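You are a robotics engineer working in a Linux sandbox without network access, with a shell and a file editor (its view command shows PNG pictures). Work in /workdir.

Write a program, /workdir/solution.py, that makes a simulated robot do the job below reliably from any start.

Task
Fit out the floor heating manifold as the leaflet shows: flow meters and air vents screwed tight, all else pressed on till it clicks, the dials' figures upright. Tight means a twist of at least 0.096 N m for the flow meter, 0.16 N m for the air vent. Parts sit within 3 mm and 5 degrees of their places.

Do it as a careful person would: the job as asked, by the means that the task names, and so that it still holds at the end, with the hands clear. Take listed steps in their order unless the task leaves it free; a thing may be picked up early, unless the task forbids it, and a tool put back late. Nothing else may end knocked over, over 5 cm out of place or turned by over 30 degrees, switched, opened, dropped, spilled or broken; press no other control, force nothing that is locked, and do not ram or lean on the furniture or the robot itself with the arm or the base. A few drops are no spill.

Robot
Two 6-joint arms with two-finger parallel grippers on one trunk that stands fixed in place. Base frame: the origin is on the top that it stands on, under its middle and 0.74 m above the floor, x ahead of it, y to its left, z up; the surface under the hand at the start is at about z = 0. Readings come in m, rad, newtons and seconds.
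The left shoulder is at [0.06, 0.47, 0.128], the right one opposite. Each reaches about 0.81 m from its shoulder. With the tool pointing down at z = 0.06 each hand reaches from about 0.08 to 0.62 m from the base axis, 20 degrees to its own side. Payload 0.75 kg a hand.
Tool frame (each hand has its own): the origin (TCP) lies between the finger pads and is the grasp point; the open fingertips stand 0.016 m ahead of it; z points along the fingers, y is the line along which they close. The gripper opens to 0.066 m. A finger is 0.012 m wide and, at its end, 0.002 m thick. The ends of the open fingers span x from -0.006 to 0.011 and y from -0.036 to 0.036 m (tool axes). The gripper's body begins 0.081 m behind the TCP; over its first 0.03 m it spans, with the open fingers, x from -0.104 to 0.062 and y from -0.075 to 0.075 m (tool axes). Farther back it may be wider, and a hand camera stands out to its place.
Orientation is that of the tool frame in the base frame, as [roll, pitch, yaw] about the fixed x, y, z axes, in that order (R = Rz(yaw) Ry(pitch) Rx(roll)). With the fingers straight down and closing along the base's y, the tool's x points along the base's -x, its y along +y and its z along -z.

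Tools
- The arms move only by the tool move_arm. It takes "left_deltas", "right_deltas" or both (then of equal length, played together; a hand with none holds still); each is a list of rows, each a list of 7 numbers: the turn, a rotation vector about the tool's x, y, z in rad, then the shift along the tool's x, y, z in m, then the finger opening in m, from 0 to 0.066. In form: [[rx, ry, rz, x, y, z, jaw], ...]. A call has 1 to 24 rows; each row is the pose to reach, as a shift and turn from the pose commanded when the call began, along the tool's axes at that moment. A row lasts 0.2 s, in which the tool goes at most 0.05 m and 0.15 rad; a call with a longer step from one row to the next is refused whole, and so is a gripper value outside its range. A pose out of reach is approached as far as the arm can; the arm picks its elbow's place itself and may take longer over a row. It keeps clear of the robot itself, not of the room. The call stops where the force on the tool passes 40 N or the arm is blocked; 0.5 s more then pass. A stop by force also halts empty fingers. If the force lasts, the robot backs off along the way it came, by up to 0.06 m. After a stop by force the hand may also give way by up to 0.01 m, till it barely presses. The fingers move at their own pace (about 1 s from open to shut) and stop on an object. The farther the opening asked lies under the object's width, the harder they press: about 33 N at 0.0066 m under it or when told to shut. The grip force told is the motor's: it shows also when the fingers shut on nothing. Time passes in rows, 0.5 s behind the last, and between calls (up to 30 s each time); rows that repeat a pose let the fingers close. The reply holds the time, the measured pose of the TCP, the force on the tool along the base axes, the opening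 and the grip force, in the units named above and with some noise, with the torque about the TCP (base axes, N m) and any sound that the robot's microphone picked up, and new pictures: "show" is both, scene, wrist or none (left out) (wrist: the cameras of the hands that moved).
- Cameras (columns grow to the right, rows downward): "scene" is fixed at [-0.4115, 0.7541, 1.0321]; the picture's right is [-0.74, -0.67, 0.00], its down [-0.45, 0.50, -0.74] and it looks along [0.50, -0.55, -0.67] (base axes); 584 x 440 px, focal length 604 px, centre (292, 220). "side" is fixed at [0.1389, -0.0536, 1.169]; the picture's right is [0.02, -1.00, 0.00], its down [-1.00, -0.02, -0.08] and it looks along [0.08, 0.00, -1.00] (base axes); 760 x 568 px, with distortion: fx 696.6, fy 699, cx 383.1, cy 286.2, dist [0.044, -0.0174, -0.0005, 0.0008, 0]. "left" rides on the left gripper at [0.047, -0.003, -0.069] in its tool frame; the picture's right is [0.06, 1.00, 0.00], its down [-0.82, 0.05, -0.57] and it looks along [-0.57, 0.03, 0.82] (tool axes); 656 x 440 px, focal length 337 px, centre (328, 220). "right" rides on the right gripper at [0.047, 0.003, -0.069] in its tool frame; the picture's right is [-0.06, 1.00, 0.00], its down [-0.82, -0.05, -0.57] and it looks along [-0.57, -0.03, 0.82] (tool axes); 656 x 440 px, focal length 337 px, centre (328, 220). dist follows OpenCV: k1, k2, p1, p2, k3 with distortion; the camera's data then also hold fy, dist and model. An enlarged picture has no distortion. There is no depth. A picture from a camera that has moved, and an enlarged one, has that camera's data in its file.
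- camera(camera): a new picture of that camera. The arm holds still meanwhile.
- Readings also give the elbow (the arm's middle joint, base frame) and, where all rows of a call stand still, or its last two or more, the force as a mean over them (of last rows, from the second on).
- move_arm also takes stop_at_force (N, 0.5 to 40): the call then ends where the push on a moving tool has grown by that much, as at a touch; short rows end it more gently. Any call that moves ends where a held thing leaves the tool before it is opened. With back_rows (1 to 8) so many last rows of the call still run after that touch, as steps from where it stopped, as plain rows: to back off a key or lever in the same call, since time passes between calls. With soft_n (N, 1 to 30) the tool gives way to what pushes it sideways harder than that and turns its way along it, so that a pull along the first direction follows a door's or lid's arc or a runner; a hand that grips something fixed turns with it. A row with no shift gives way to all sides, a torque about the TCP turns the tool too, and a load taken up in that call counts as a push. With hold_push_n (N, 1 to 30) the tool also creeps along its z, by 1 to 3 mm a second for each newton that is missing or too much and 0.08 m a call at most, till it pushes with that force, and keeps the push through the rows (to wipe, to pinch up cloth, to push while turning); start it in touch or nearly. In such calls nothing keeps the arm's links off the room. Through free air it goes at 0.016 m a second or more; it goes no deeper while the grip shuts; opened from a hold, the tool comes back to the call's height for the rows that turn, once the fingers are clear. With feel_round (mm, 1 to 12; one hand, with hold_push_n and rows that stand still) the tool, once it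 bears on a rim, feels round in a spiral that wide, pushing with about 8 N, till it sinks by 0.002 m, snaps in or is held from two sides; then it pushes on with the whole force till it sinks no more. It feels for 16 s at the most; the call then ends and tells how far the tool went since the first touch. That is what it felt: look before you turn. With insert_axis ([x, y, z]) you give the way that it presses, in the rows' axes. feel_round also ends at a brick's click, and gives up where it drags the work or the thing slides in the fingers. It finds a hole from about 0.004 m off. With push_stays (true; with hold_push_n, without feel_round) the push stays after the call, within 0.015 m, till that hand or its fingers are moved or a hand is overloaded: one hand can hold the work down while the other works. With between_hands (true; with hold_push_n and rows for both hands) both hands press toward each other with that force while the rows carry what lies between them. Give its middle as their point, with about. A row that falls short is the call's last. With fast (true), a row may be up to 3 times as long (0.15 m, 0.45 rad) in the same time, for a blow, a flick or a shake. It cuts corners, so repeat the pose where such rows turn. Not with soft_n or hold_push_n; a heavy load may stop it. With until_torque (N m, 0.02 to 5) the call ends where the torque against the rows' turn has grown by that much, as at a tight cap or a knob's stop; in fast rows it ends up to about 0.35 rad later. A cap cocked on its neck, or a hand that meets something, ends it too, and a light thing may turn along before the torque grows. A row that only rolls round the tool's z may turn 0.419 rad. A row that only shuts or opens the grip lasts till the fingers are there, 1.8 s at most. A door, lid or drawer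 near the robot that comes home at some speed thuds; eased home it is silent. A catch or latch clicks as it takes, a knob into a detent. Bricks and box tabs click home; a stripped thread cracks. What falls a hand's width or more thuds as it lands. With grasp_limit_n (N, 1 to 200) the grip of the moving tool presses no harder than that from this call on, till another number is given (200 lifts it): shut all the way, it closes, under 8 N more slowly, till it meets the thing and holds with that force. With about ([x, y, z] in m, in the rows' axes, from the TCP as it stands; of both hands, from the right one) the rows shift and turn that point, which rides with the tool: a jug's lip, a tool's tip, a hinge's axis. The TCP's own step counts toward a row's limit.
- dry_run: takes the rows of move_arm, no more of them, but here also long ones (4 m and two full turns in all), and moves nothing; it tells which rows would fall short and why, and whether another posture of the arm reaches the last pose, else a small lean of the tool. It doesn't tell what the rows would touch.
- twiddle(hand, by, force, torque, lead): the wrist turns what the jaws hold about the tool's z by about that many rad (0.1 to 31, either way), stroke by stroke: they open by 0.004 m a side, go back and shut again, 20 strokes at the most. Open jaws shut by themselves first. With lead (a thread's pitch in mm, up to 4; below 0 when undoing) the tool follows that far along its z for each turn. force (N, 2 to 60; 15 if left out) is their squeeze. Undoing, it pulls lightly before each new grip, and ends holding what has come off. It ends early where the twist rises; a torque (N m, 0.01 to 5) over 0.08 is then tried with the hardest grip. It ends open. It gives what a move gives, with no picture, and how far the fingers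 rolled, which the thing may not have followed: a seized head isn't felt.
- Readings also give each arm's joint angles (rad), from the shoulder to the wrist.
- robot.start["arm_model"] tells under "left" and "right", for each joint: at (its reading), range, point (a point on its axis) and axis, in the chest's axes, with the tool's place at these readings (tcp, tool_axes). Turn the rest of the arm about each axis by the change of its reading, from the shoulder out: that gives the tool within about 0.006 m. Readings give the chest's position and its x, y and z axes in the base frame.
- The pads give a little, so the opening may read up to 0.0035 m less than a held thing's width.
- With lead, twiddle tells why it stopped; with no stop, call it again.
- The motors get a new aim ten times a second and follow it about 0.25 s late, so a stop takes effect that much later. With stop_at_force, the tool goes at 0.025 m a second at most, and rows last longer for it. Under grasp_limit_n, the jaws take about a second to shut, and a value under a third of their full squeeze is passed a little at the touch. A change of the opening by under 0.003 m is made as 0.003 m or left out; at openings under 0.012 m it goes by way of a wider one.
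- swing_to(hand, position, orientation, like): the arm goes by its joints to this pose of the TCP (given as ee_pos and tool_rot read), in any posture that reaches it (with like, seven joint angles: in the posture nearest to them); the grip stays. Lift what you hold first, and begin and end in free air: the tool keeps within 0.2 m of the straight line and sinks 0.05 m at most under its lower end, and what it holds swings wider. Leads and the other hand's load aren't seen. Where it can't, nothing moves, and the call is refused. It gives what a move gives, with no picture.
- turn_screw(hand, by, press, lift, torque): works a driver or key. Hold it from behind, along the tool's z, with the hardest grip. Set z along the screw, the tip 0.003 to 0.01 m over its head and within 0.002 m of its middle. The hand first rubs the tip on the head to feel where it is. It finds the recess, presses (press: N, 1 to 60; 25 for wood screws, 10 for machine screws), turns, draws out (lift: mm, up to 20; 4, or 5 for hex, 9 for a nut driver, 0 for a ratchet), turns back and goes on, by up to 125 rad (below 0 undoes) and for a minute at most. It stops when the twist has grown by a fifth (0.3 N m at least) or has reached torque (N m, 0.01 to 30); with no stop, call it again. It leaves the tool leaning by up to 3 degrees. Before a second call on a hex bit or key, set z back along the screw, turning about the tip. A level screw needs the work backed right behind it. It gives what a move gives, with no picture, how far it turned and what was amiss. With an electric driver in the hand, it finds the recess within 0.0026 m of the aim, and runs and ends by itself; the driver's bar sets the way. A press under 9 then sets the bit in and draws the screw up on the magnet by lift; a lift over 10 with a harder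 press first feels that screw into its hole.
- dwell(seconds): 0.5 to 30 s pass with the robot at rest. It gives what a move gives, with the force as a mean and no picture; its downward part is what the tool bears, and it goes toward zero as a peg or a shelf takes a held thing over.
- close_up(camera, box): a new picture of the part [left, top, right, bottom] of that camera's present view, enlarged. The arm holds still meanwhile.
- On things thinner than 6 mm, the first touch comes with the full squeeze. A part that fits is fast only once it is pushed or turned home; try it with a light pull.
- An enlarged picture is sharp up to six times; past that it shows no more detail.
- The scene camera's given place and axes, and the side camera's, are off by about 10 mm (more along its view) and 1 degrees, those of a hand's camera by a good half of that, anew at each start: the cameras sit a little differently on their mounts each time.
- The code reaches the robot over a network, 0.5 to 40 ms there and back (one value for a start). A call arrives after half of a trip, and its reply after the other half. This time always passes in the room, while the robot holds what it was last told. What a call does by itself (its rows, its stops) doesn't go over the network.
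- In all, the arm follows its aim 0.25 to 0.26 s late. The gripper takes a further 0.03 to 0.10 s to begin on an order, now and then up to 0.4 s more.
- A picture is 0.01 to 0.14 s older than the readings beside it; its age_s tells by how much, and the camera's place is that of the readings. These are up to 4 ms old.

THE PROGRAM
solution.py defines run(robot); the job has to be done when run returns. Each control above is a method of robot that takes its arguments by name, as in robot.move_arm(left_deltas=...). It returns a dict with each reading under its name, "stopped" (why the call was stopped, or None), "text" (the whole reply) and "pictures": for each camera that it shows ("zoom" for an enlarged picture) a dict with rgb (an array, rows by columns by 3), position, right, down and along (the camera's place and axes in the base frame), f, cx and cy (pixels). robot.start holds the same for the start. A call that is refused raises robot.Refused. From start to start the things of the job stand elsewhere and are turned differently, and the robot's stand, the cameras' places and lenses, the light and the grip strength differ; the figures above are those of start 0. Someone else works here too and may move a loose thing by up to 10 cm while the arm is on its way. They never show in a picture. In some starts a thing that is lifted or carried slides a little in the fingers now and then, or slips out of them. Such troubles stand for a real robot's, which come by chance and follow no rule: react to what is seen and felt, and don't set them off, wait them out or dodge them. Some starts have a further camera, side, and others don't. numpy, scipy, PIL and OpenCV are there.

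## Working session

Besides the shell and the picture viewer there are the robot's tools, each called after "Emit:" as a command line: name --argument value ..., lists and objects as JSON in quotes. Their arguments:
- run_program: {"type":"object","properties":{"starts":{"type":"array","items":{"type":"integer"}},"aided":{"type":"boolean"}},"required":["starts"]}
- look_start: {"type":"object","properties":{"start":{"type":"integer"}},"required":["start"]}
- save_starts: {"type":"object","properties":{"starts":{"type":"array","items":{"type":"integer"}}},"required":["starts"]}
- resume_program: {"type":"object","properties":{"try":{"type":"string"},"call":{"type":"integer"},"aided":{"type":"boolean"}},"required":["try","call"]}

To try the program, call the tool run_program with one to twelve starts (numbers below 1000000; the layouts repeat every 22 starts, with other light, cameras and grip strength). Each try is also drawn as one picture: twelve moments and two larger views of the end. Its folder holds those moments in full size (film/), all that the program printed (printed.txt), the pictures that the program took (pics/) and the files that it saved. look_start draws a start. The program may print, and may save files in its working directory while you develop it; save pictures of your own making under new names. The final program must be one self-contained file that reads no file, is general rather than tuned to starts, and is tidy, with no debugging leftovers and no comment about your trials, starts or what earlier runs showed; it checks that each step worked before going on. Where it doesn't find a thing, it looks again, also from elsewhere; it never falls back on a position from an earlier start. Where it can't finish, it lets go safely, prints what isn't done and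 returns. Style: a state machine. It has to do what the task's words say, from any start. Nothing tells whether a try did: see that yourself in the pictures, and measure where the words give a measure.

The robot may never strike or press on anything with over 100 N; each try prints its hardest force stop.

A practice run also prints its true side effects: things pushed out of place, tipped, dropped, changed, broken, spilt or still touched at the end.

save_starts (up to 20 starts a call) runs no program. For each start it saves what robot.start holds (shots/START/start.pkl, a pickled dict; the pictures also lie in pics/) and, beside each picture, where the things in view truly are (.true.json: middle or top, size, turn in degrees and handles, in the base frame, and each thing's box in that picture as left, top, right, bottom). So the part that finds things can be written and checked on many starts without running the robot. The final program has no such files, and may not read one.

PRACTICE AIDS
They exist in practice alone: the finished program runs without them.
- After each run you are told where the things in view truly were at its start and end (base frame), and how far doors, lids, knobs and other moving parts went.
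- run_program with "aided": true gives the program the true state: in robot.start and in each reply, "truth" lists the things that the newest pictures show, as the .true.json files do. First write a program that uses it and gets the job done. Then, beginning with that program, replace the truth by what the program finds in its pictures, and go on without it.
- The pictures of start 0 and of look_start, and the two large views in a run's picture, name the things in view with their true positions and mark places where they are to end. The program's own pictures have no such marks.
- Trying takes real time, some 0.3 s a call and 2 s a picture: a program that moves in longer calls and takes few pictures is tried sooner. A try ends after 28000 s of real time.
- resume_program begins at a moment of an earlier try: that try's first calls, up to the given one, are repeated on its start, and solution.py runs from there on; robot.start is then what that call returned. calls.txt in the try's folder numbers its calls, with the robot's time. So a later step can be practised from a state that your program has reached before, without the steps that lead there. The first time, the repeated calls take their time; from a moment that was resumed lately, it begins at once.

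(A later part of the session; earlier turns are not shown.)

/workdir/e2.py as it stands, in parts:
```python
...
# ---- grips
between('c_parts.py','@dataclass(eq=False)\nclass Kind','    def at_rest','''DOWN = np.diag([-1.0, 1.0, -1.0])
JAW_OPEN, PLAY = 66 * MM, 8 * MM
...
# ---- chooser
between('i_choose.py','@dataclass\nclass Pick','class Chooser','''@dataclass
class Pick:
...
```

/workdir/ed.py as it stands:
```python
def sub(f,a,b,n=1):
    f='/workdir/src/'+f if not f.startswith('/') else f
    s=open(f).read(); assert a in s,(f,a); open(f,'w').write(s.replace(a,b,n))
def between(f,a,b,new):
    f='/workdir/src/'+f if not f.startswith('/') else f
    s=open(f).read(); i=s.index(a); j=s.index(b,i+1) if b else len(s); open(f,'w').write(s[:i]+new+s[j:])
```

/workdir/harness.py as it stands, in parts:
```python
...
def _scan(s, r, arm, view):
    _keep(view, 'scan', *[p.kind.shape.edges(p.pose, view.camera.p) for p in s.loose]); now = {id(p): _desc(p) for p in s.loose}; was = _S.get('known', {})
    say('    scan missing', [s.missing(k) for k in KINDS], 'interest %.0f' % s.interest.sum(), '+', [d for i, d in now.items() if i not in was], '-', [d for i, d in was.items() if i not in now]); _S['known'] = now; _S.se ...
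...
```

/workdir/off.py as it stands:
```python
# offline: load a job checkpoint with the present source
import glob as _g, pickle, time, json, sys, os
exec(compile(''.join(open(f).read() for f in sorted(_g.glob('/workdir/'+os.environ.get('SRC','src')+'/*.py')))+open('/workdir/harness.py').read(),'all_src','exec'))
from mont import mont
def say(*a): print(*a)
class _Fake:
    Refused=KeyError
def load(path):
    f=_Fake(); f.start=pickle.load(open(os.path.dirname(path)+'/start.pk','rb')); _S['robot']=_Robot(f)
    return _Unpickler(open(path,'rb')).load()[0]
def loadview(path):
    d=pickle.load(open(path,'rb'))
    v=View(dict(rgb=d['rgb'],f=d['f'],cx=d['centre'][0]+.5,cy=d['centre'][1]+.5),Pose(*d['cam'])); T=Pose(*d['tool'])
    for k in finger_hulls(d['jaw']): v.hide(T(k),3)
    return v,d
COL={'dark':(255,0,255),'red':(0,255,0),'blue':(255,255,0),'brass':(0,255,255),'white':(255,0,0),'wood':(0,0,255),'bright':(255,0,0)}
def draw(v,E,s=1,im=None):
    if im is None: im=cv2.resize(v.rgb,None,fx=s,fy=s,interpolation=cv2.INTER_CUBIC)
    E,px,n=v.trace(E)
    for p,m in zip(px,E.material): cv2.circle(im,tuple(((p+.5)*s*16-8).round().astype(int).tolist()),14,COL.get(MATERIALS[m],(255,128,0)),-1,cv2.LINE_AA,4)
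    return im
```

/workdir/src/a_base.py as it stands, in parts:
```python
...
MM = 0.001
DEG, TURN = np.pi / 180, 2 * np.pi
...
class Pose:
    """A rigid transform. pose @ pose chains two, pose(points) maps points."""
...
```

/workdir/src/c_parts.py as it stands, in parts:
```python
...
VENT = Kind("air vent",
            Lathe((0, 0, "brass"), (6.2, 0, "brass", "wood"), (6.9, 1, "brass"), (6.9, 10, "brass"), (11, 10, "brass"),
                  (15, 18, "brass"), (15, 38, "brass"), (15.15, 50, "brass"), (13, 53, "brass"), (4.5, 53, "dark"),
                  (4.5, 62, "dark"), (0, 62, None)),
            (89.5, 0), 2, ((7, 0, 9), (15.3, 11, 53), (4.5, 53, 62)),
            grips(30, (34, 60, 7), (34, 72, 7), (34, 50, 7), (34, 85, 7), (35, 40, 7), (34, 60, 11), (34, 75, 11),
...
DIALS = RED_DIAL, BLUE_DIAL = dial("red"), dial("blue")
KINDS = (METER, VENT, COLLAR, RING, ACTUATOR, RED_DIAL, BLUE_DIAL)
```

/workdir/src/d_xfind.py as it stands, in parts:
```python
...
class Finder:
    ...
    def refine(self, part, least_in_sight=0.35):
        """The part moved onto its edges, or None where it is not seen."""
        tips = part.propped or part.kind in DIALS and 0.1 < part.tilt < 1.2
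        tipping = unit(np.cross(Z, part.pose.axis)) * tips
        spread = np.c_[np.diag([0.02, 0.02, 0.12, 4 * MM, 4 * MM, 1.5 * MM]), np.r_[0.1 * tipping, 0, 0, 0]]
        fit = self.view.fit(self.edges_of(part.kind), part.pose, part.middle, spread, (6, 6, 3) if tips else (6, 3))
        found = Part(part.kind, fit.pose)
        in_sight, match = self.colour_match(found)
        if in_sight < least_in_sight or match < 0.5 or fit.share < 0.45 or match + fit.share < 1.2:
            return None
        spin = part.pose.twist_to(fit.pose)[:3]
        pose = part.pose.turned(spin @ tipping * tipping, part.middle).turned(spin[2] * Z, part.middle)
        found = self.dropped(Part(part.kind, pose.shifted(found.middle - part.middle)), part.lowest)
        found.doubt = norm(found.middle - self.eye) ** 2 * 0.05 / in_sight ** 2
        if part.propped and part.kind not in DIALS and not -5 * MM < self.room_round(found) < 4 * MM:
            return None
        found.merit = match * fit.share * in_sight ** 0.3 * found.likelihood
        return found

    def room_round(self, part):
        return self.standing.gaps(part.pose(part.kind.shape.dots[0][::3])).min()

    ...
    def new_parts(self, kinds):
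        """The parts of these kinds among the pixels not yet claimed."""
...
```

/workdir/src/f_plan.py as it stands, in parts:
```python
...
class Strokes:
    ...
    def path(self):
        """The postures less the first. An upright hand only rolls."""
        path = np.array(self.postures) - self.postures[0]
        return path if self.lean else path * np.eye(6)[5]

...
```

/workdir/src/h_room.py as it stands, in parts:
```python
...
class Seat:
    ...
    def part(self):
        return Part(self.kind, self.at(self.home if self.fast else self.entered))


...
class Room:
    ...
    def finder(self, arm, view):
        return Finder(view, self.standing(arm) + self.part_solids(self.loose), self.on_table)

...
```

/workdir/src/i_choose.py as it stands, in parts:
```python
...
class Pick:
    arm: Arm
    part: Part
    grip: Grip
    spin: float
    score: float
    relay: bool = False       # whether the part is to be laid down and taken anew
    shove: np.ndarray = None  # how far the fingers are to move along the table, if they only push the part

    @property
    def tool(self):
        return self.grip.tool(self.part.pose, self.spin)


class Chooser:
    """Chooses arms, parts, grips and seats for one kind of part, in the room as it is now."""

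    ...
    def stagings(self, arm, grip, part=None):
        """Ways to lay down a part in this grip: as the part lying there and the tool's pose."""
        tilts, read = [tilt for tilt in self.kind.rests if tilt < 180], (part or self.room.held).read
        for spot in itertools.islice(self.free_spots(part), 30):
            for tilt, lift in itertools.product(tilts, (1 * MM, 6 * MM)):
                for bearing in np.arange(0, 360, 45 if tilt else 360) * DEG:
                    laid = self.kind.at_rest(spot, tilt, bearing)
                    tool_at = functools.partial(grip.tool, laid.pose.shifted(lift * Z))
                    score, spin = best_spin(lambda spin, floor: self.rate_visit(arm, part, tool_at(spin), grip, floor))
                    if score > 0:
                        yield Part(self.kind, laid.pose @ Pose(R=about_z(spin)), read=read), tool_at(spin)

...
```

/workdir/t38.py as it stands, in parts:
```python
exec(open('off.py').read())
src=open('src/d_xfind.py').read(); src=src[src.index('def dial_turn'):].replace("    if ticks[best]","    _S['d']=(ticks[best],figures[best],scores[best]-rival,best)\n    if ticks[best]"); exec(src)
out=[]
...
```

```bash
cd /workdir; rm -rf src_old; cp -r src src_old; python3 - <<'E'
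from ed import *
sub('c_parts.py','(89.5, 0), 2,','(89.5, 0, 132), 2,')
sub('c_parts.py','''    @property
    def likelihood(self):''','''    @property
    def on_edge(self):
        """Whether it leans on its rim and its tip, as dials and vents can, at a tilt that varies."""
        return self.kind in DIALS and 0.1 < self.tilt < 1.2 or self.kind is VENT and self.tilt > 2

    @property
    def likelihood(self):''')
sub('d_xfind.py','tips = part.propped or part.kind in DIALS and 0.1 < part.tilt < 1.2','tips = part.propped or part.on_edge')
sub('d_xfind.py','''        if part.propped and part.kind not in DIALS and not -5 * MM < self.room_round(found) < 4 * MM:
''','''        needs_prop = part.propped and not (part.kind in DIALS or found.on_edge)
        if needs_prop and not -5 * MM < self.room_round(found) < 4 * MM:
''')
sub('i_choose.py','if tilt < 180]','if tilt <= 100]')
E
cat > t_vent.py <<'E'
exec(open('off.py').read())
import multiprocessing as mp
def say(*a): pass
def one(d):
    out={}; js=sorted(_g.glob(d+'/j*.pk'))
    if not os.path.exists(d+'/start.pk'): return out
    for f in sorted(_g.glob(d+'/o*_scan.jpg')):
        n=int(f[-13:-9]); j=[x for x in js if int(x[-7:-3])<n]
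        if not j: continue
        job=load(j[-1]); v,dd=loadview(d+'/v%04d.pk'%n); room=job.room
        if all(s.filled for s in room.seats if s.kind is VENT): continue
        room.calibration.state[:4]=dd['bench']; room.leaflet=Pose(*dd['leaflet']) if dd['state']!='LOCATE' else room.leaflet
        arm=next(a for a in room.arms if a.hand==dd['hand'])
        out[d,n]=[(p.kind.name,(p.middle*1e3).round().tolist(),round(p.tilt/DEG),round(p.merit,2)) for p in room.finder(arm,v).new_parts(KINDS) if p.kind is VENT]
    return out
ds=sorted(_g.glob('runs/04[01]_*'))+sorted(_g.glob('runs/034_*'))
with mp.Pool(2) as p: R={k:v for o in p.map(one,ds,1) for k,v in o.items()}
pickle.dump(R,open('t_vent_%s.pk'%os.environ.get('SRC','src'),'wb')); print(len(R))
E
ls runs/034_start0/start.pk runs/040_start1003/start.pk; time SRC=src_old python3 t_vent.py
```

```text
runs/040_start1003/start.pk
155ls: cannot access 'runs/034_start0/start.pk': No such file or directory

real	2m5.013s
user	4m1.176s
sys	0m1.562s
```

```bash
cd /workdir; time python3 t_vent.py; python3 - <<'E'
import pickle
a=pickle.load(open('t_vent_src_old.pk','rb')); b=pickle.load(open('t_vent_src.pk','rb'))
print(sum(map(len,a.values())),sum(map(len,b.values())))
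for k in a:
    if sorted(x[:3] for x in a[k])!=sorted(x[:3] for x in b[k]): print(k[0][5:],k[1],[x[1:] for x in a[k]],'->',[x[1:] for x in b[k]])
E
```

```text
155
38 49
041_start1003 974 [([-205.0, 399.0, 15.0], 90, np.float64(0.54))] -> [([-204.0, 398.0, 26.0], 139, np.float64(0.73))]
041_start1003 977 [] -> [([-206.0, 398.0, 26.0], 137, np.float64(0.53))]
041_start1003 980 [([-204.0, 397.0, 15.0], 90, np.float64(0.44))] -> [([-204.0, 398.0, 27.0], 142, np.float64(0.76))]
041_start1003 983 [] -> [([-205.0, 397.0, 26.0], 138, np.float64(0.71))]
041_start1003 986 [([-204.0, 396.0, 15.0], 90, np.float64(0.42))] -> [([-204.0, 398.0, 27.0], 141, np.float64(0.75))]
041_start1003 989 [] -> [([-205.0, 397.0, 26.0], 138, np.float64(0.69))]
041_start1003 992 [([-204.0, 396.0, 15.0], 90, np.float64(0.43))] -> [([-204.0, 397.0, 27.0], 141, np.float64(0.77))]
041_start1003 995 [] -> [([-205.0, 397.0, 26.0], 138, np.float64(0.72))]
041_start1003 998 [([-204.0, 396.0, 15.0], 90, np.float64(0.43))] -> [([-204.0, 397.0, 27.0], 141, np.float64(0.76))]
041_start1003 1001 [] -> [([-206.0, 399.0, 24.0], 127, np.float64(0.58))]
041_start1003 1004 [([-206.0, 404.0, 15.0], 90, np.float64(0.56))] -> [([-205.0, 399.0, 24.0], 131, np.float64(0.73))]
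041_start1003 1007 [] -> [([-205.0, 397.0, 25.0], 136, np.float64(0.71))]
041_start1003 1010 [] -> [([-204.0, 397.0, 26.0], 139, np.float64(0.71))]
041_start1003 1024 [([-196.0, 402.0, 15.0], 90, np.float64(0.76))] -> [([-200.0, 399.0, 24.0], 129, np.float64(0.78))]
041_start1003 1027 [] -> [([-200.0, 400.0, 23.0], 125, np.float64(0.64))]
041_start1003 1034 [([-200.0, 400.0, 15.0], 90, np.float64(0.54))] -> [([-200.0, 400.0, 24.0], 131, np.float64(0.76))]
041_start1003 1044 [([-201.0, 408.0, 15.0], 90, np.float64(0.63))] -> [([-200.0, 399.0, 26.0], 137, np.float64(0.79))]
041_start1003 1047 [] -> [([-200.0, 400.0, 23.0], 126, np.float64(0.71))]
041_start1003 1054 [([-199.0, 400.0, 15.0], 90, np.float64(0.54))] -> [([-199.0, 400.0, 24.0], 131, np.float64(0.72))]
041_start1003 1057 [] -> [([-200.0, 400.0, 23.0], 124, np.float64(0.78))]
041_start1003 1060 [([-200.0, 401.0, 15.0], 90, np.float64(0.54))] -> [([-199.0, 400.0, 24.0], 130, np.float64(0.74))]
041_start1003 1063 [] -> [([-200.0, 401.0, 23.0], 124, np.float64(0.7))]
041_start1003 1066 [([-199.0, 403.0, 15.0], 90, np.float64(0.66))] -> [([-198.0, 401.0, 24.0], 129, np.float64(0.71))]
real	2m15.717s
user	4m20.587s
sys	0m1.467s
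```

```bash
cd /workdir && ls && ls src keep && cat mk.py && python3 mk.py final && wc solution.py && grep -n -i -E "harness|BLIND|truth" solution.py; awk 'length>120' solution.py | wc -l
```

```text
__pycache__
a1.txt
a2.txt
ba0.py
cal2.pkl
cam.py
colours.pkl
dev.py
e1.py
e2.py
e3.py
ed.py
g.json
geo0.py
h_cap.py
h_doubt.py
h_feel.py
h_fric.py
h_gap.py
h_lash.py
h_order.py
h_over.py
h_survey.py
h_twist.py
h_x.py
harness.py
keep
kin.py
leaflets.pkl
lg.sh
lib.py
mk.py
mont.py
mounts.pkl
o1.txt
o2.txt
off.py
pics
plot.py
rows11.pk
rows2.pk
runs
shots
sm.sh
solution.py
src
src_bak1
src_bak2
src_bak3
src_bak4
src_bak5
src_bak6
src_bak7
src_old
start0
t1.py
t10.py
t11.py
t12.py
t13.py
t14.py
t15.py
t16.py
t17.py
t18.py
t19.py
t2.py
t20.py
t21.py
t22.py
t23.py
t24.py
t25.py
t26.py
t27.py
t28.py
t29.py
t3.py
t30.py
t31.py
t32.py
t33.py
t34.py
t35.py
t36.py
t37.py
t38.py
t39.py
t4.py
t40.py
t41.py
t42.py
t43.py
t44.py
t45.py
t46.py
t47.py
t48.py
t49.py
t5.py
t50.py
t51.py
t52.py
t53.py
t54.py
t55.py
t56.py
t57.py
t58.py
t59.py
t6.py
t60.py
t61.py
t62.py
t63.py
t64.py
t65.py
t66.py
t67.py
t68.py
t7.py
t8.py
t9.py
t_prop.py
t_van.py
t_vent.py
t_vent_src.pk
t_vent_src_old.pk
tm.py
truth1.pkl
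v
worlds.py
x.py
zooms.pkl
keep:
src_0715.tgz
src_0720.tgz
src_0750.tgz

src:
a_base.py
b_shapes.py
c_bench.py
c_parts.py
d_view.py
d_xfind.py
e_hand.py
f_plan.py
g_arm.py
h_room.py
i_choose.py
j_job.py
# usage: mk.py [final] | [hook.py ...] [resume=path]
import sys,glob
s=''.join(open(f).read() for f in sorted(glob.glob('/workdir/src/*.py')))
if 'final' not in sys.argv:
    s+=open('/workdir/harness.py').read().replace("print(f\"Could","say(f\"Could")
    s=s.replace('print(f"Could not','say(f"!! Could not')
    for a in sys.argv[1:]:
        s+='\n_RESUME=%r\n'%('/workdir/'+a[7:]) if a.startswith('resume=') else '\n'+open(a).read()
compile(s,'solution','exec'); open('/workdir/solution.py','w').write(s)
  2519  15531 124878 solution.py
0
```

```bash
cd /workdir && tar czf keep/src_0835.tgz src mk.py harness.py && cp solution.py keep/final_0835.py && sed -n 1,420p solution.py
```

```text
"""Fits out a floor heating manifold: flow meters, locking collars, air vents, adapter rings, actuators and dials.

The hand cameras do all the seeing. Every picture that shows the manifold corrects what is known of the arms'
errors, and the loose parts are found by their colours and outlines. The job itself is a state machine (State
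and Job, at the end), which takes the parts one at a time, in the leaflet's order, and checks each in its seat.
"""
import collections
import contextlib
import dataclasses
import enum
import functools
import itertools
import math
import re
from dataclasses import dataclass

import cv2
import numpy as np
from scipy.spatial.transform import Rotation

cv2.setNumThreads(1)

MM = 0.001
DEG, TURN = np.pi / 180, 2 * np.pi
X, Y, Z = np.eye(3)


# ---------------------------------------------------------------- geometry

def norm(v):
    return np.linalg.norm(v, axis=-1)


def unit(v):
    return v / np.maximum(norm(v), 1e-12)[..., None]


def turn(vector):
    return cv2.Rodrigues(np.asarray(vector, float))[0]


def about_y(angle):
    c, s = math.cos(angle), math.sin(angle)
    return np.array([[c, 0, s], [0, 1, 0], [-s, 0, c]])


def about_z(angle):
    c, s = math.cos(angle), math.sin(angle)
    return np.array([[c, -s, 0], [s, c, 0], [0, 0, 1]])


def turn_vector(matrix):
    return Rotation.from_matrix(matrix).as_rotvec()


def angle_between(a, b):
    return np.arccos(np.clip(unit(a) @ unit(b), -1, 1))


def turn_onto(a, b):
    """The shortest turn that takes direction a to direction b."""
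    axis = np.cross(a, b)
    if norm(axis) < 1e-9:
        axis = np.cross(a, X if abs(a[0]) < 0.9 else Y)
    return turn(unit(axis) * angle_between(a, b))


def heading(angle):
    return np.array([np.cos(angle), np.sin(angle), 0.0])


def wrap(angle):
    return (angle + np.pi) % (2 * np.pi) - np.pi


class Pose:
    """A rigid transform. pose @ pose chains two, pose(points) maps points."""

    def __init__(self, p=(0, 0, 0), R=None):
        self.p = np.array(p, float)
        self.R = np.eye(3) if R is None else R

    def __matmul__(self, other):
        return Pose(self(other.p), self.R @ other.R)

    def __call__(self, points):
        return np.asarray(points) @ self.R.T + self.p

    @property
    def inv(self):
        return Pose(-self.p @ self.R, self.R.T)

    @property
    def axis(self):
        return self.R[:, 2]

    def shifted(self, shift):
        return Pose(self.p + shift, self.R)

    def turned(self, vector, pivot):
        R = turn(vector)
        return Pose(pivot + R @ (self.p - pivot), R @ self.R)

    def moved_to(self, other):
        """The other pose's place and axis, with as little turn about that axis as can be."""
        return Pose(other.p, turn_onto(self.axis, other.axis) @ self.R)

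    def twisted(self, twist, pivot):
        return self.turned(twist[:3], pivot).shifted(twist[3:])

    def twist_to(self, other):
        return np.r_[turn_vector(other.R @ self.R.T), other.p - self.p]

    def toward(self, other, share):
        return self.twisted(self.twist_to(other) * share, self.p)


# ---------------------------------------------------------------- shapes and their edges

# For each material, a mix of red, green and blue that rises where the material ends.
# An edge between two materials is read in the mix of the one listed first.
MIXES = {
    "dark": (1.0, 0.0, -0.6),
    "red": (-0.2, 1.0, 0.0),
    "blue": (1.0, 0.0, -0.3),
    "brass": (-0.22, 0.0, 1.0),
    "white": (0.5, 0.0, -1.0),
    "wood": (-0.8, 0.0, 0.8),
    "bright": (-0.5, -0.5, 0.0),
}
MATERIALS = list(MIXES)
MIX = np.array(list(MIXES.values()), np.float32)
DOT_SPACING = 3 * MM


@dataclass
class Edges:
    """Points on edges, each with its direction, the way out of its material and that material."""
    point: np.ndarray
    along: np.ndarray
    out: np.ndarray
    material: np.ndarray

    def __len__(self):
        return len(self.point)

    def __getitem__(self, keep):
        return Edges(self.point[keep], self.along[keep], self.out[keep], self.material[keep])

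    def placed(self, pose):
        return Edges(pose(self.point), self.along @ pose.R.T, self.out @ pose.R.T, self.material)

    @staticmethod
    def of(point, along, out, material):
        point, along, out = np.broadcast_arrays(point, along, out)
        return Edges(point, along, out, np.full(len(point), MATERIALS.index(material)))

    @staticmethod
    def join(pieces):
        if not pieces:
            return Edges.of(np.zeros((0, 3)), X, Y, "dark")
        return Edges(*(np.concatenate([getattr(piece, name) for piece in pieces])
                       for name in ("point", "along", "out", "material")))


class Lathe:
    """A turned shape round the z axis.

    The profile runs up the outside and down the inside. Each of its rows is
    radius and height in mm, and the material from there to the next row. A fourth
    entry names the mix in which to read an outline at that row, if not its material's.
    """

    def __init__(self, *profile, step=1.5 * MM):
        self.r, self.z = np.array([row[:2] for row in profile], float).T * MM
        self.skin = [row[2] for row in profile[:-1]]
        self.outline = [row[3] if len(row) > 3 else None for row in profile]
        self.run = unit(np.c_[np.diff(self.r), np.diff(self.z)])
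        self.normal = np.c_[self.run[:, 1], -self.run[:, 0]]
        self.radius, self.bottom, self.top = self.r.max(), self.z.min(), self.z.max()
        self.middle, self.step = (self.bottom + self.top) / 2 * Z, step
        self.closed = profile[0][:2] == profile[-1][:2]
        self.hull = np.array([r * heading(k * np.pi / 6) + z * Z for k in range(12) for r, z in zip(self.r, self.z)])

    def dots(self):
        """Points spread evenly over the surface, their normals and their materials."""
        lengths = np.hypot(np.diff(self.r), np.diff(self.z))
        dots = []
        for band, length in enumerate(lengths):
            count = int(np.pi * (self.r[band] + self.r[band + 1]) * length / DOT_SPACING ** 2)
            for k in range(count):
                radial, run = heading(2.4 * k), (0.1 + 0.8 * (k + 0.5) / count) * length * self.run[band]
                point = (self.r[band] + run[0]) * radial + (self.z[band] + run[1]) * Z
                normal = self.normal[band, 0] * radial + self.normal[band, 1] * Z
                dots.append((point, normal, MATERIALS.index(self.skin[band])))
        return [np.array(column) for column in zip(*dots)]

    def seen_dots(self, pose, eye, every=1):
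        """The dots that an eye sees, their materials and how squarely each of them faces it."""
        (points, normals, materials), eye = (column[::every] for column in self.dots), pose.inv(eye)
        facing = (unit(eye - points) * normals).sum(1)
        keep = facing > 0.25
        keep[keep] = ~self.covers(points[keep], eye)
        return pose(points[keep]), materials[keep], facing[keep]

    def covers(self, points, eye):
        """Whether the shape lies between each point and the eye."""
        ray = unit(eye - points)[:, None, :]
        start = points[:, None, :]
        r0, z0, dr, dz = self.r[:-1], self.z[:-1], np.diff(self.r), np.diff(self.z) + 1e-6
        slope = dr / dz
        level, rise = r0 + slope * (start[..., 2] - z0), slope * ray[..., 2]
        a = (ray[..., :2] ** 2).sum(-1) - rise ** 2 + 1e-12
        b = (ray[..., :2] * start[..., :2]).sum(-1) - level * rise
        square = b * b - a * ((start[..., :2] ** 2).sum(-1) - level ** 2)
        root = np.sqrt(np.maximum(square, 0))
        hit = np.zeros(a.shape, bool)
        for reach in ((root - b) / a, (-root - b) / a):
            share = (start[..., 2] + reach * ray[..., 2] - z0) / dz
            hit |= (square > 0) & (reach > 0.6 * MM) & (share >= 0) & (share <= 1)
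        return hit.any(1)

    def rim(self, before, after, eye, step):
        """The edge between two bands of the profile, where it is an outline or a change of material."""
        r, z = self.r[after], self.z[after]
        angles = np.linspace(0, 2 * np.pi, max(10, int(2 * np.pi * r / step)), endpoint=False)
        radial = np.c_[np.cos(angles), np.sin(angles), 0 * angles]
        point, along = r * radial + z * Z, np.cross(Z, radial)
        bands = (before, after)
        normals = [self.normal[k, 0] * radial + self.normal[k, 1] * Z for k in bands]
        facing = [((eye - point) * n).sum(1) > 0 for n in normals]
        skins = [self.skin[k] for k in bands]
        found = []
        if self.normal[before] @ self.run[after] < 0:
            for k in (0, 1):
                if skins[k]:
                    outline = Edges.of(point, along, normals[0] + normals[1], self.outline[after] or skins[k])
                    found.append(outline[facing[k] & ~facing[1 - k]])
        if skins[0] != skins[1]:
            k = min((0, 1), key=lambda i: MATERIALS.index(skins[i]) if skins[i] else len(MATERIALS))
            out = (self.run[bands[k], 0] * radial + self.run[bands[k], 1] * Z) * (1 - 2 * k)
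            found.append(Edges.of(point, along, out, skins[k])[facing[0] & facing[1]])
        return found

    def flanks(self, band, eye, step):
        """The two lines along which the eye's rays graze a band of the profile."""
        nr, nz = self.normal[band]
        length = np.hypot(np.diff(self.r)[band], np.diff(self.z)[band])
        if nr < 0.05 or length < 1.5 * MM or not self.skin[band]:
            return []
        cosine = (nr * self.r[band] + nz * (self.z[band] - eye[2])) / (nr * norm(eye[:2]) + 1e-9)
        if abs(cosine) >= 1:
            return []
        count = int(np.ceil(length / step))
        distance = ((np.arange(count) + 0.5) / count * length)[:, None]
        found = []
        for side in (-1, 1):
            radial = heading(np.arctan2(eye[1], eye[0]) + side * np.arccos(cosine))
            along = self.run[band, 0] * radial + self.run[band, 1] * Z
            start = self.r[band] * radial + self.z[band] * Z
            found.append(Edges.of(start + distance * along, along, nr * radial + nz * Z, self.skin[band]))
        return found

    def edges(self, pose, eye, step=None):
        """The edges that an eye sees of the shape at this pose."""
        eye, step = pose.inv(eye), step or self.step
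        found = []
        for band in range(len(self.skin)):
            if band or self.closed:
                found += self.rim(band - 1, band, eye, step)
            found += self.flanks(band, eye, step)
        found = Edges.join(found)
        lifted = found.point + 0.1 * MM * unit(found.out)
        return found[~self.covers(lifted, eye)].placed(pose)


def box(x0, x1, y0, y1, z0, z1):
    """A solid from sizes in mm: the pose of its middle, its half sizes, and whether it is round."""
    low, high = np.array([x0, y0, z0]) * MM, np.array([x1, y1, z1]) * MM
    return Pose((low + high) / 2), (high - low) / 2, False


def post(x, y, radius, z0, z1):
    return *box(x - radius, x + radius, y - radius, y + radius, z0, z1)[:2], True


def placed(solids, pose):
    return [(pose @ middle, half, is_round) for middle, half, is_round in solids]


class Solids:
    """Boxes and cylinders, to test lines of sight and clearances against."""

    def __init__(self, solids):
        self.middle = np.array([solid[0].p for solid in solids])[:, None]
        self.axes = np.array([solid[0].R for solid in solids])
        self.half = np.array([solid[1] for solid in solids])[:, None]
        self.round = np.array([solid[2] for solid in solids])[:, None]

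    def hulls(self):
        """For each solid, points whose convex hull it is."""
        corners = np.array([(x, y, z) for x in (-1, 1) for y in (-1, 1) for z in (-1, 1)])
        rims = np.array([heading(k * np.pi / 6) + z * Z for k in range(12) for z in (-1, 1)])
        return [(rims if is_round else corners) * half @ axes.T + middle
                for middle, axes, half, is_round in zip(self.middle, self.axes, self.half, self.round)]

    def covers(self, points, eye):
        """Whether a solid lies between each point and the eye."""
        ray = unit(eye - points)
        start, ray = (points + 1.5 * MM * ray - self.middle) @ self.axes, ray @ self.axes + 1e-9
        near, far = (-self.half - start) / ray, (self.half - start) / ray
        enter, leave = np.minimum(near, far).max(2), np.maximum(near, far).min(2)
        a, b = (ray[..., :2] ** 2).sum(2), (ray[..., :2] * start[..., :2]).sum(2)
        square = b * b - a * ((start[..., :2] ** 2).sum(2) - (self.half[..., 0] - 0.4 * MM) ** 2)
        root = np.sqrt(np.maximum(square, 0))
        enter = np.where(self.round, np.maximum(enter, (-root - b) / a), enter)
        leave = np.where(self.round, np.minimum(leave, (root - b) / a), leave)
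        return ((leave > np.maximum(enter, 0)) & (enter < norm(eye - points))).any(0)

    def past(self, shape, eye):
        """For a shape at any pose, the edges that an eye sees of it past these solids."""
        def edges_at(pose):
            edges = shape.edges(pose, eye)
            return edges[~self.covers(edges.point, eye)]
        return edges_at

    def gaps(self, points, chosen=slice(None)):
        x, y, z = np.abs((points - self.middle[chosen]) @ self.axes[chosen]).transpose(2, 0, 1)
        half, is_round = self.half[chosen], self.round[chosen]
        x, y = np.where(is_round, np.sqrt(x * x + y * y), x), np.where(is_round, 0, y)
        x, y, z = x - half[..., 0], y - half[..., 1], z - half[..., 2]
        outside = np.sqrt(np.maximum(x, 0) ** 2 + np.maximum(y, 0) ** 2 + np.maximum(z, 0) ** 2)
        return outside + np.minimum(np.maximum(np.maximum(x, y), z), 0)

    def clearance(self, points, radii, enough):
        """The least gap between these balls and the solids, or enough if it is more than that."""
        middle = points.mean(0)
        near = self.gaps(middle[None])[:, 0] < (norm(points - middle) + radii).max() + enough
        return (self.gaps(points, near) - radii).min(initial=enough)


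def rectangle_edges(centre, u, v, material, step):
    """The border of the rectangle with this centre and these half sides."""
    pieces = []
    for along, out in ((u, v), (u, -v), (v, u), (v, -u)):
        count = max(2, int(2 * norm(along) / step))
        share = (np.arange(count)[:, None] + 0.5) / count * 2 - 1
        pieces.append(Edges.of(centre + out + share * along, unit(along), unit(out), material))
    return Edges.join(pieces)


# ---------------------------------------------------------------- the manifold and its block
# In mm from the middle of the manifold's board at table height, x ahead and y to the left.

BOARD_TOP, BOARD_HALF = 17.4, (95, 195)
BLOCK_TOP, BLOCK_X, BLOCK_Y = 22.4, (-105, 155), (237.6, 354)
BLOCK_HOLES = [(-80 + 70 * i, y, radius) for y, radii in ((260, (8.5,) * 4), (332, (7.5, 7.5, 4.5, 4.5)))
               for i, radius in enumerate(radii)]
CIRCUITS_Y, POCKET_Y, VENT_Y = (75, 25, -25, -75), 138, -135
FLOW_X, RETURN_X = 50, -50
BARS = ((FLOW_X, 85.4, "red"), (RETURN_X, 70.4, "blue"))  # x, height of the middle, colour
PORT_TOP, VALVE_SHOULDER, VALVE_TOP = 112.4, 98, 108.4
POCKET_RISE, VENT_RISE = 35.8, 27  # over the middle of their bar


def socket(radius, bottom, top, bore, footed=False):
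    foot = [(radius + 1, bottom, None)] * footed
    return Lathe(*foot, (radius, bottom, "brass"), (radius, top - 1, "brass"), (radius - 1, top, "brass"),
                 (bore + 1, top, "brass", "bright"), (bore, top - 1, "dark", "bright"), (bore, top - 9, None),
                 step=2.5 * MM)


def bench_shapes():
    port = socket(17, 101.6, PORT_TOP, 8.3, footed=True)
    valve = Lathe((20, 86.1, None), (18.7, 86.1, "brass"), (18.7, VALVE_SHOULDER, "brass"),
                  (14.8, VALVE_SHOULDER, "brass"), (14.8, VALVE_TOP - 1.2, "brass"), (13.6, VALVE_TOP, "brass"),
                  (0, VALVE_TOP, None), step=2.5 * MM)
    shapes = [(shape, Pose([x * MM, y * MM, 0]))
              for y in CIRCUITS_Y for shape, x in ((port, FLOW_X), (valve, RETURN_X))]
    for x, level, colour in BARS:
        cap = Lathe((15.2, 171, colour), (15.2, 181.3, colour), (0, 181.3, None), step=2.5 * MM)
        shapes += [(socket(8.6, level + 18, level + POCKET_RISE, 4.4), Pose([x * MM, POCKET_Y * MM, 0])),
                   (socket(13.2, level + 17, level + VENT_RISE, 7.3), Pose([x * MM, VENT_Y * MM, 0])),
                   (cap, Pose([x * MM, 0, level * MM], turn(-X * np.pi / 2)))]
    for x, y, radius in BLOCK_HOLES:
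        hole = Lathe((radius + 1, BLOCK_TOP, "wood"), (radius, BLOCK_TOP, "dark", "bright"),
                     (radius, BLOCK_TOP - 5, None), step=2.5 * MM)
        shapes.append((hole, Pose([x * MM, y * MM, 0])))
    return shapes


def bench_solids():
    boxes = [(-BOARD_HALF[0], BOARD_HALF[0], -BOARD_HALF[1], BOARD_HALF[1], -20, BOARD_TOP),
             (*BLOCK_X, *BLOCK_Y, -20, BLOCK_TOP),
             *((-84, 84, y - 10, y + 10, 0, BOARD_TOP + 2) for y in (-100, 100))]
    posts = [post for y in CIRCUITS_Y for post in ((FLOW_X, y, 17, 101, PORT_TOP - 1),
                                                   (RETURN_X, y, 18.7, 86, VALVE_SHOULDER),
                                                   (RETURN_X, y, 14.8, VALVE_SHOULDER, VALVE_TOP - 1))]
    for x, level, _ in BARS:
        boxes += [(x - 15.5, x + 15.5, -112, 112, level - 16, level + 15.5),
                  (x - 17, x + 17, 112, 169, level - 18, level + 17),
                  (x - 12, x + 12, 169, 180.5, level - 12, level + 12),
                  (x - 16, x + 16, -161, -112, level - 17, level + 16),
                  (x - 11, x + 11, -86, 86, level - 40, level - 16)]
        boxes += [(x - 12, x + 12, y - 8, y + 8, 0, level - 16) for y in (-100, 100)]
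        posts += [(x, POCKET_Y, 8.6, level, level + POCKET_RISE - 1), (x, VENT_Y, 13.2, level, level + VENT_RISE - 1)]
    return [box(*sizes) for sizes in boxes] + [post(*sizes) for sizes in posts]


BENCH_SHAPES, BENCH_SOLIDS = bench_shapes(), bench_solids()
BENCH = Solids(BENCH_SOLIDS)
BENCH_CAPS = [place(shape.hull) for shape, place in BENCH_SHAPES if shape.skin[0] in ("red", "blue")]


def bench_edges(eye):
    """The edges of manifold, board and block that face an eye."""
    pieces = [shape.edges(place, eye) for shape, place in BENCH_SHAPES]
    pieces.append(rectangle_edges(BOARD_TOP * MM * Z, BOARD_HALF[0] * MM * X, BOARD_HALF[1] * MM * Y, "bright", 8 * MM))
    block = rectangle_edges(np.array([np.mean(BLOCK_X), np.mean(BLOCK_Y), BLOCK_TOP]) * MM,
```

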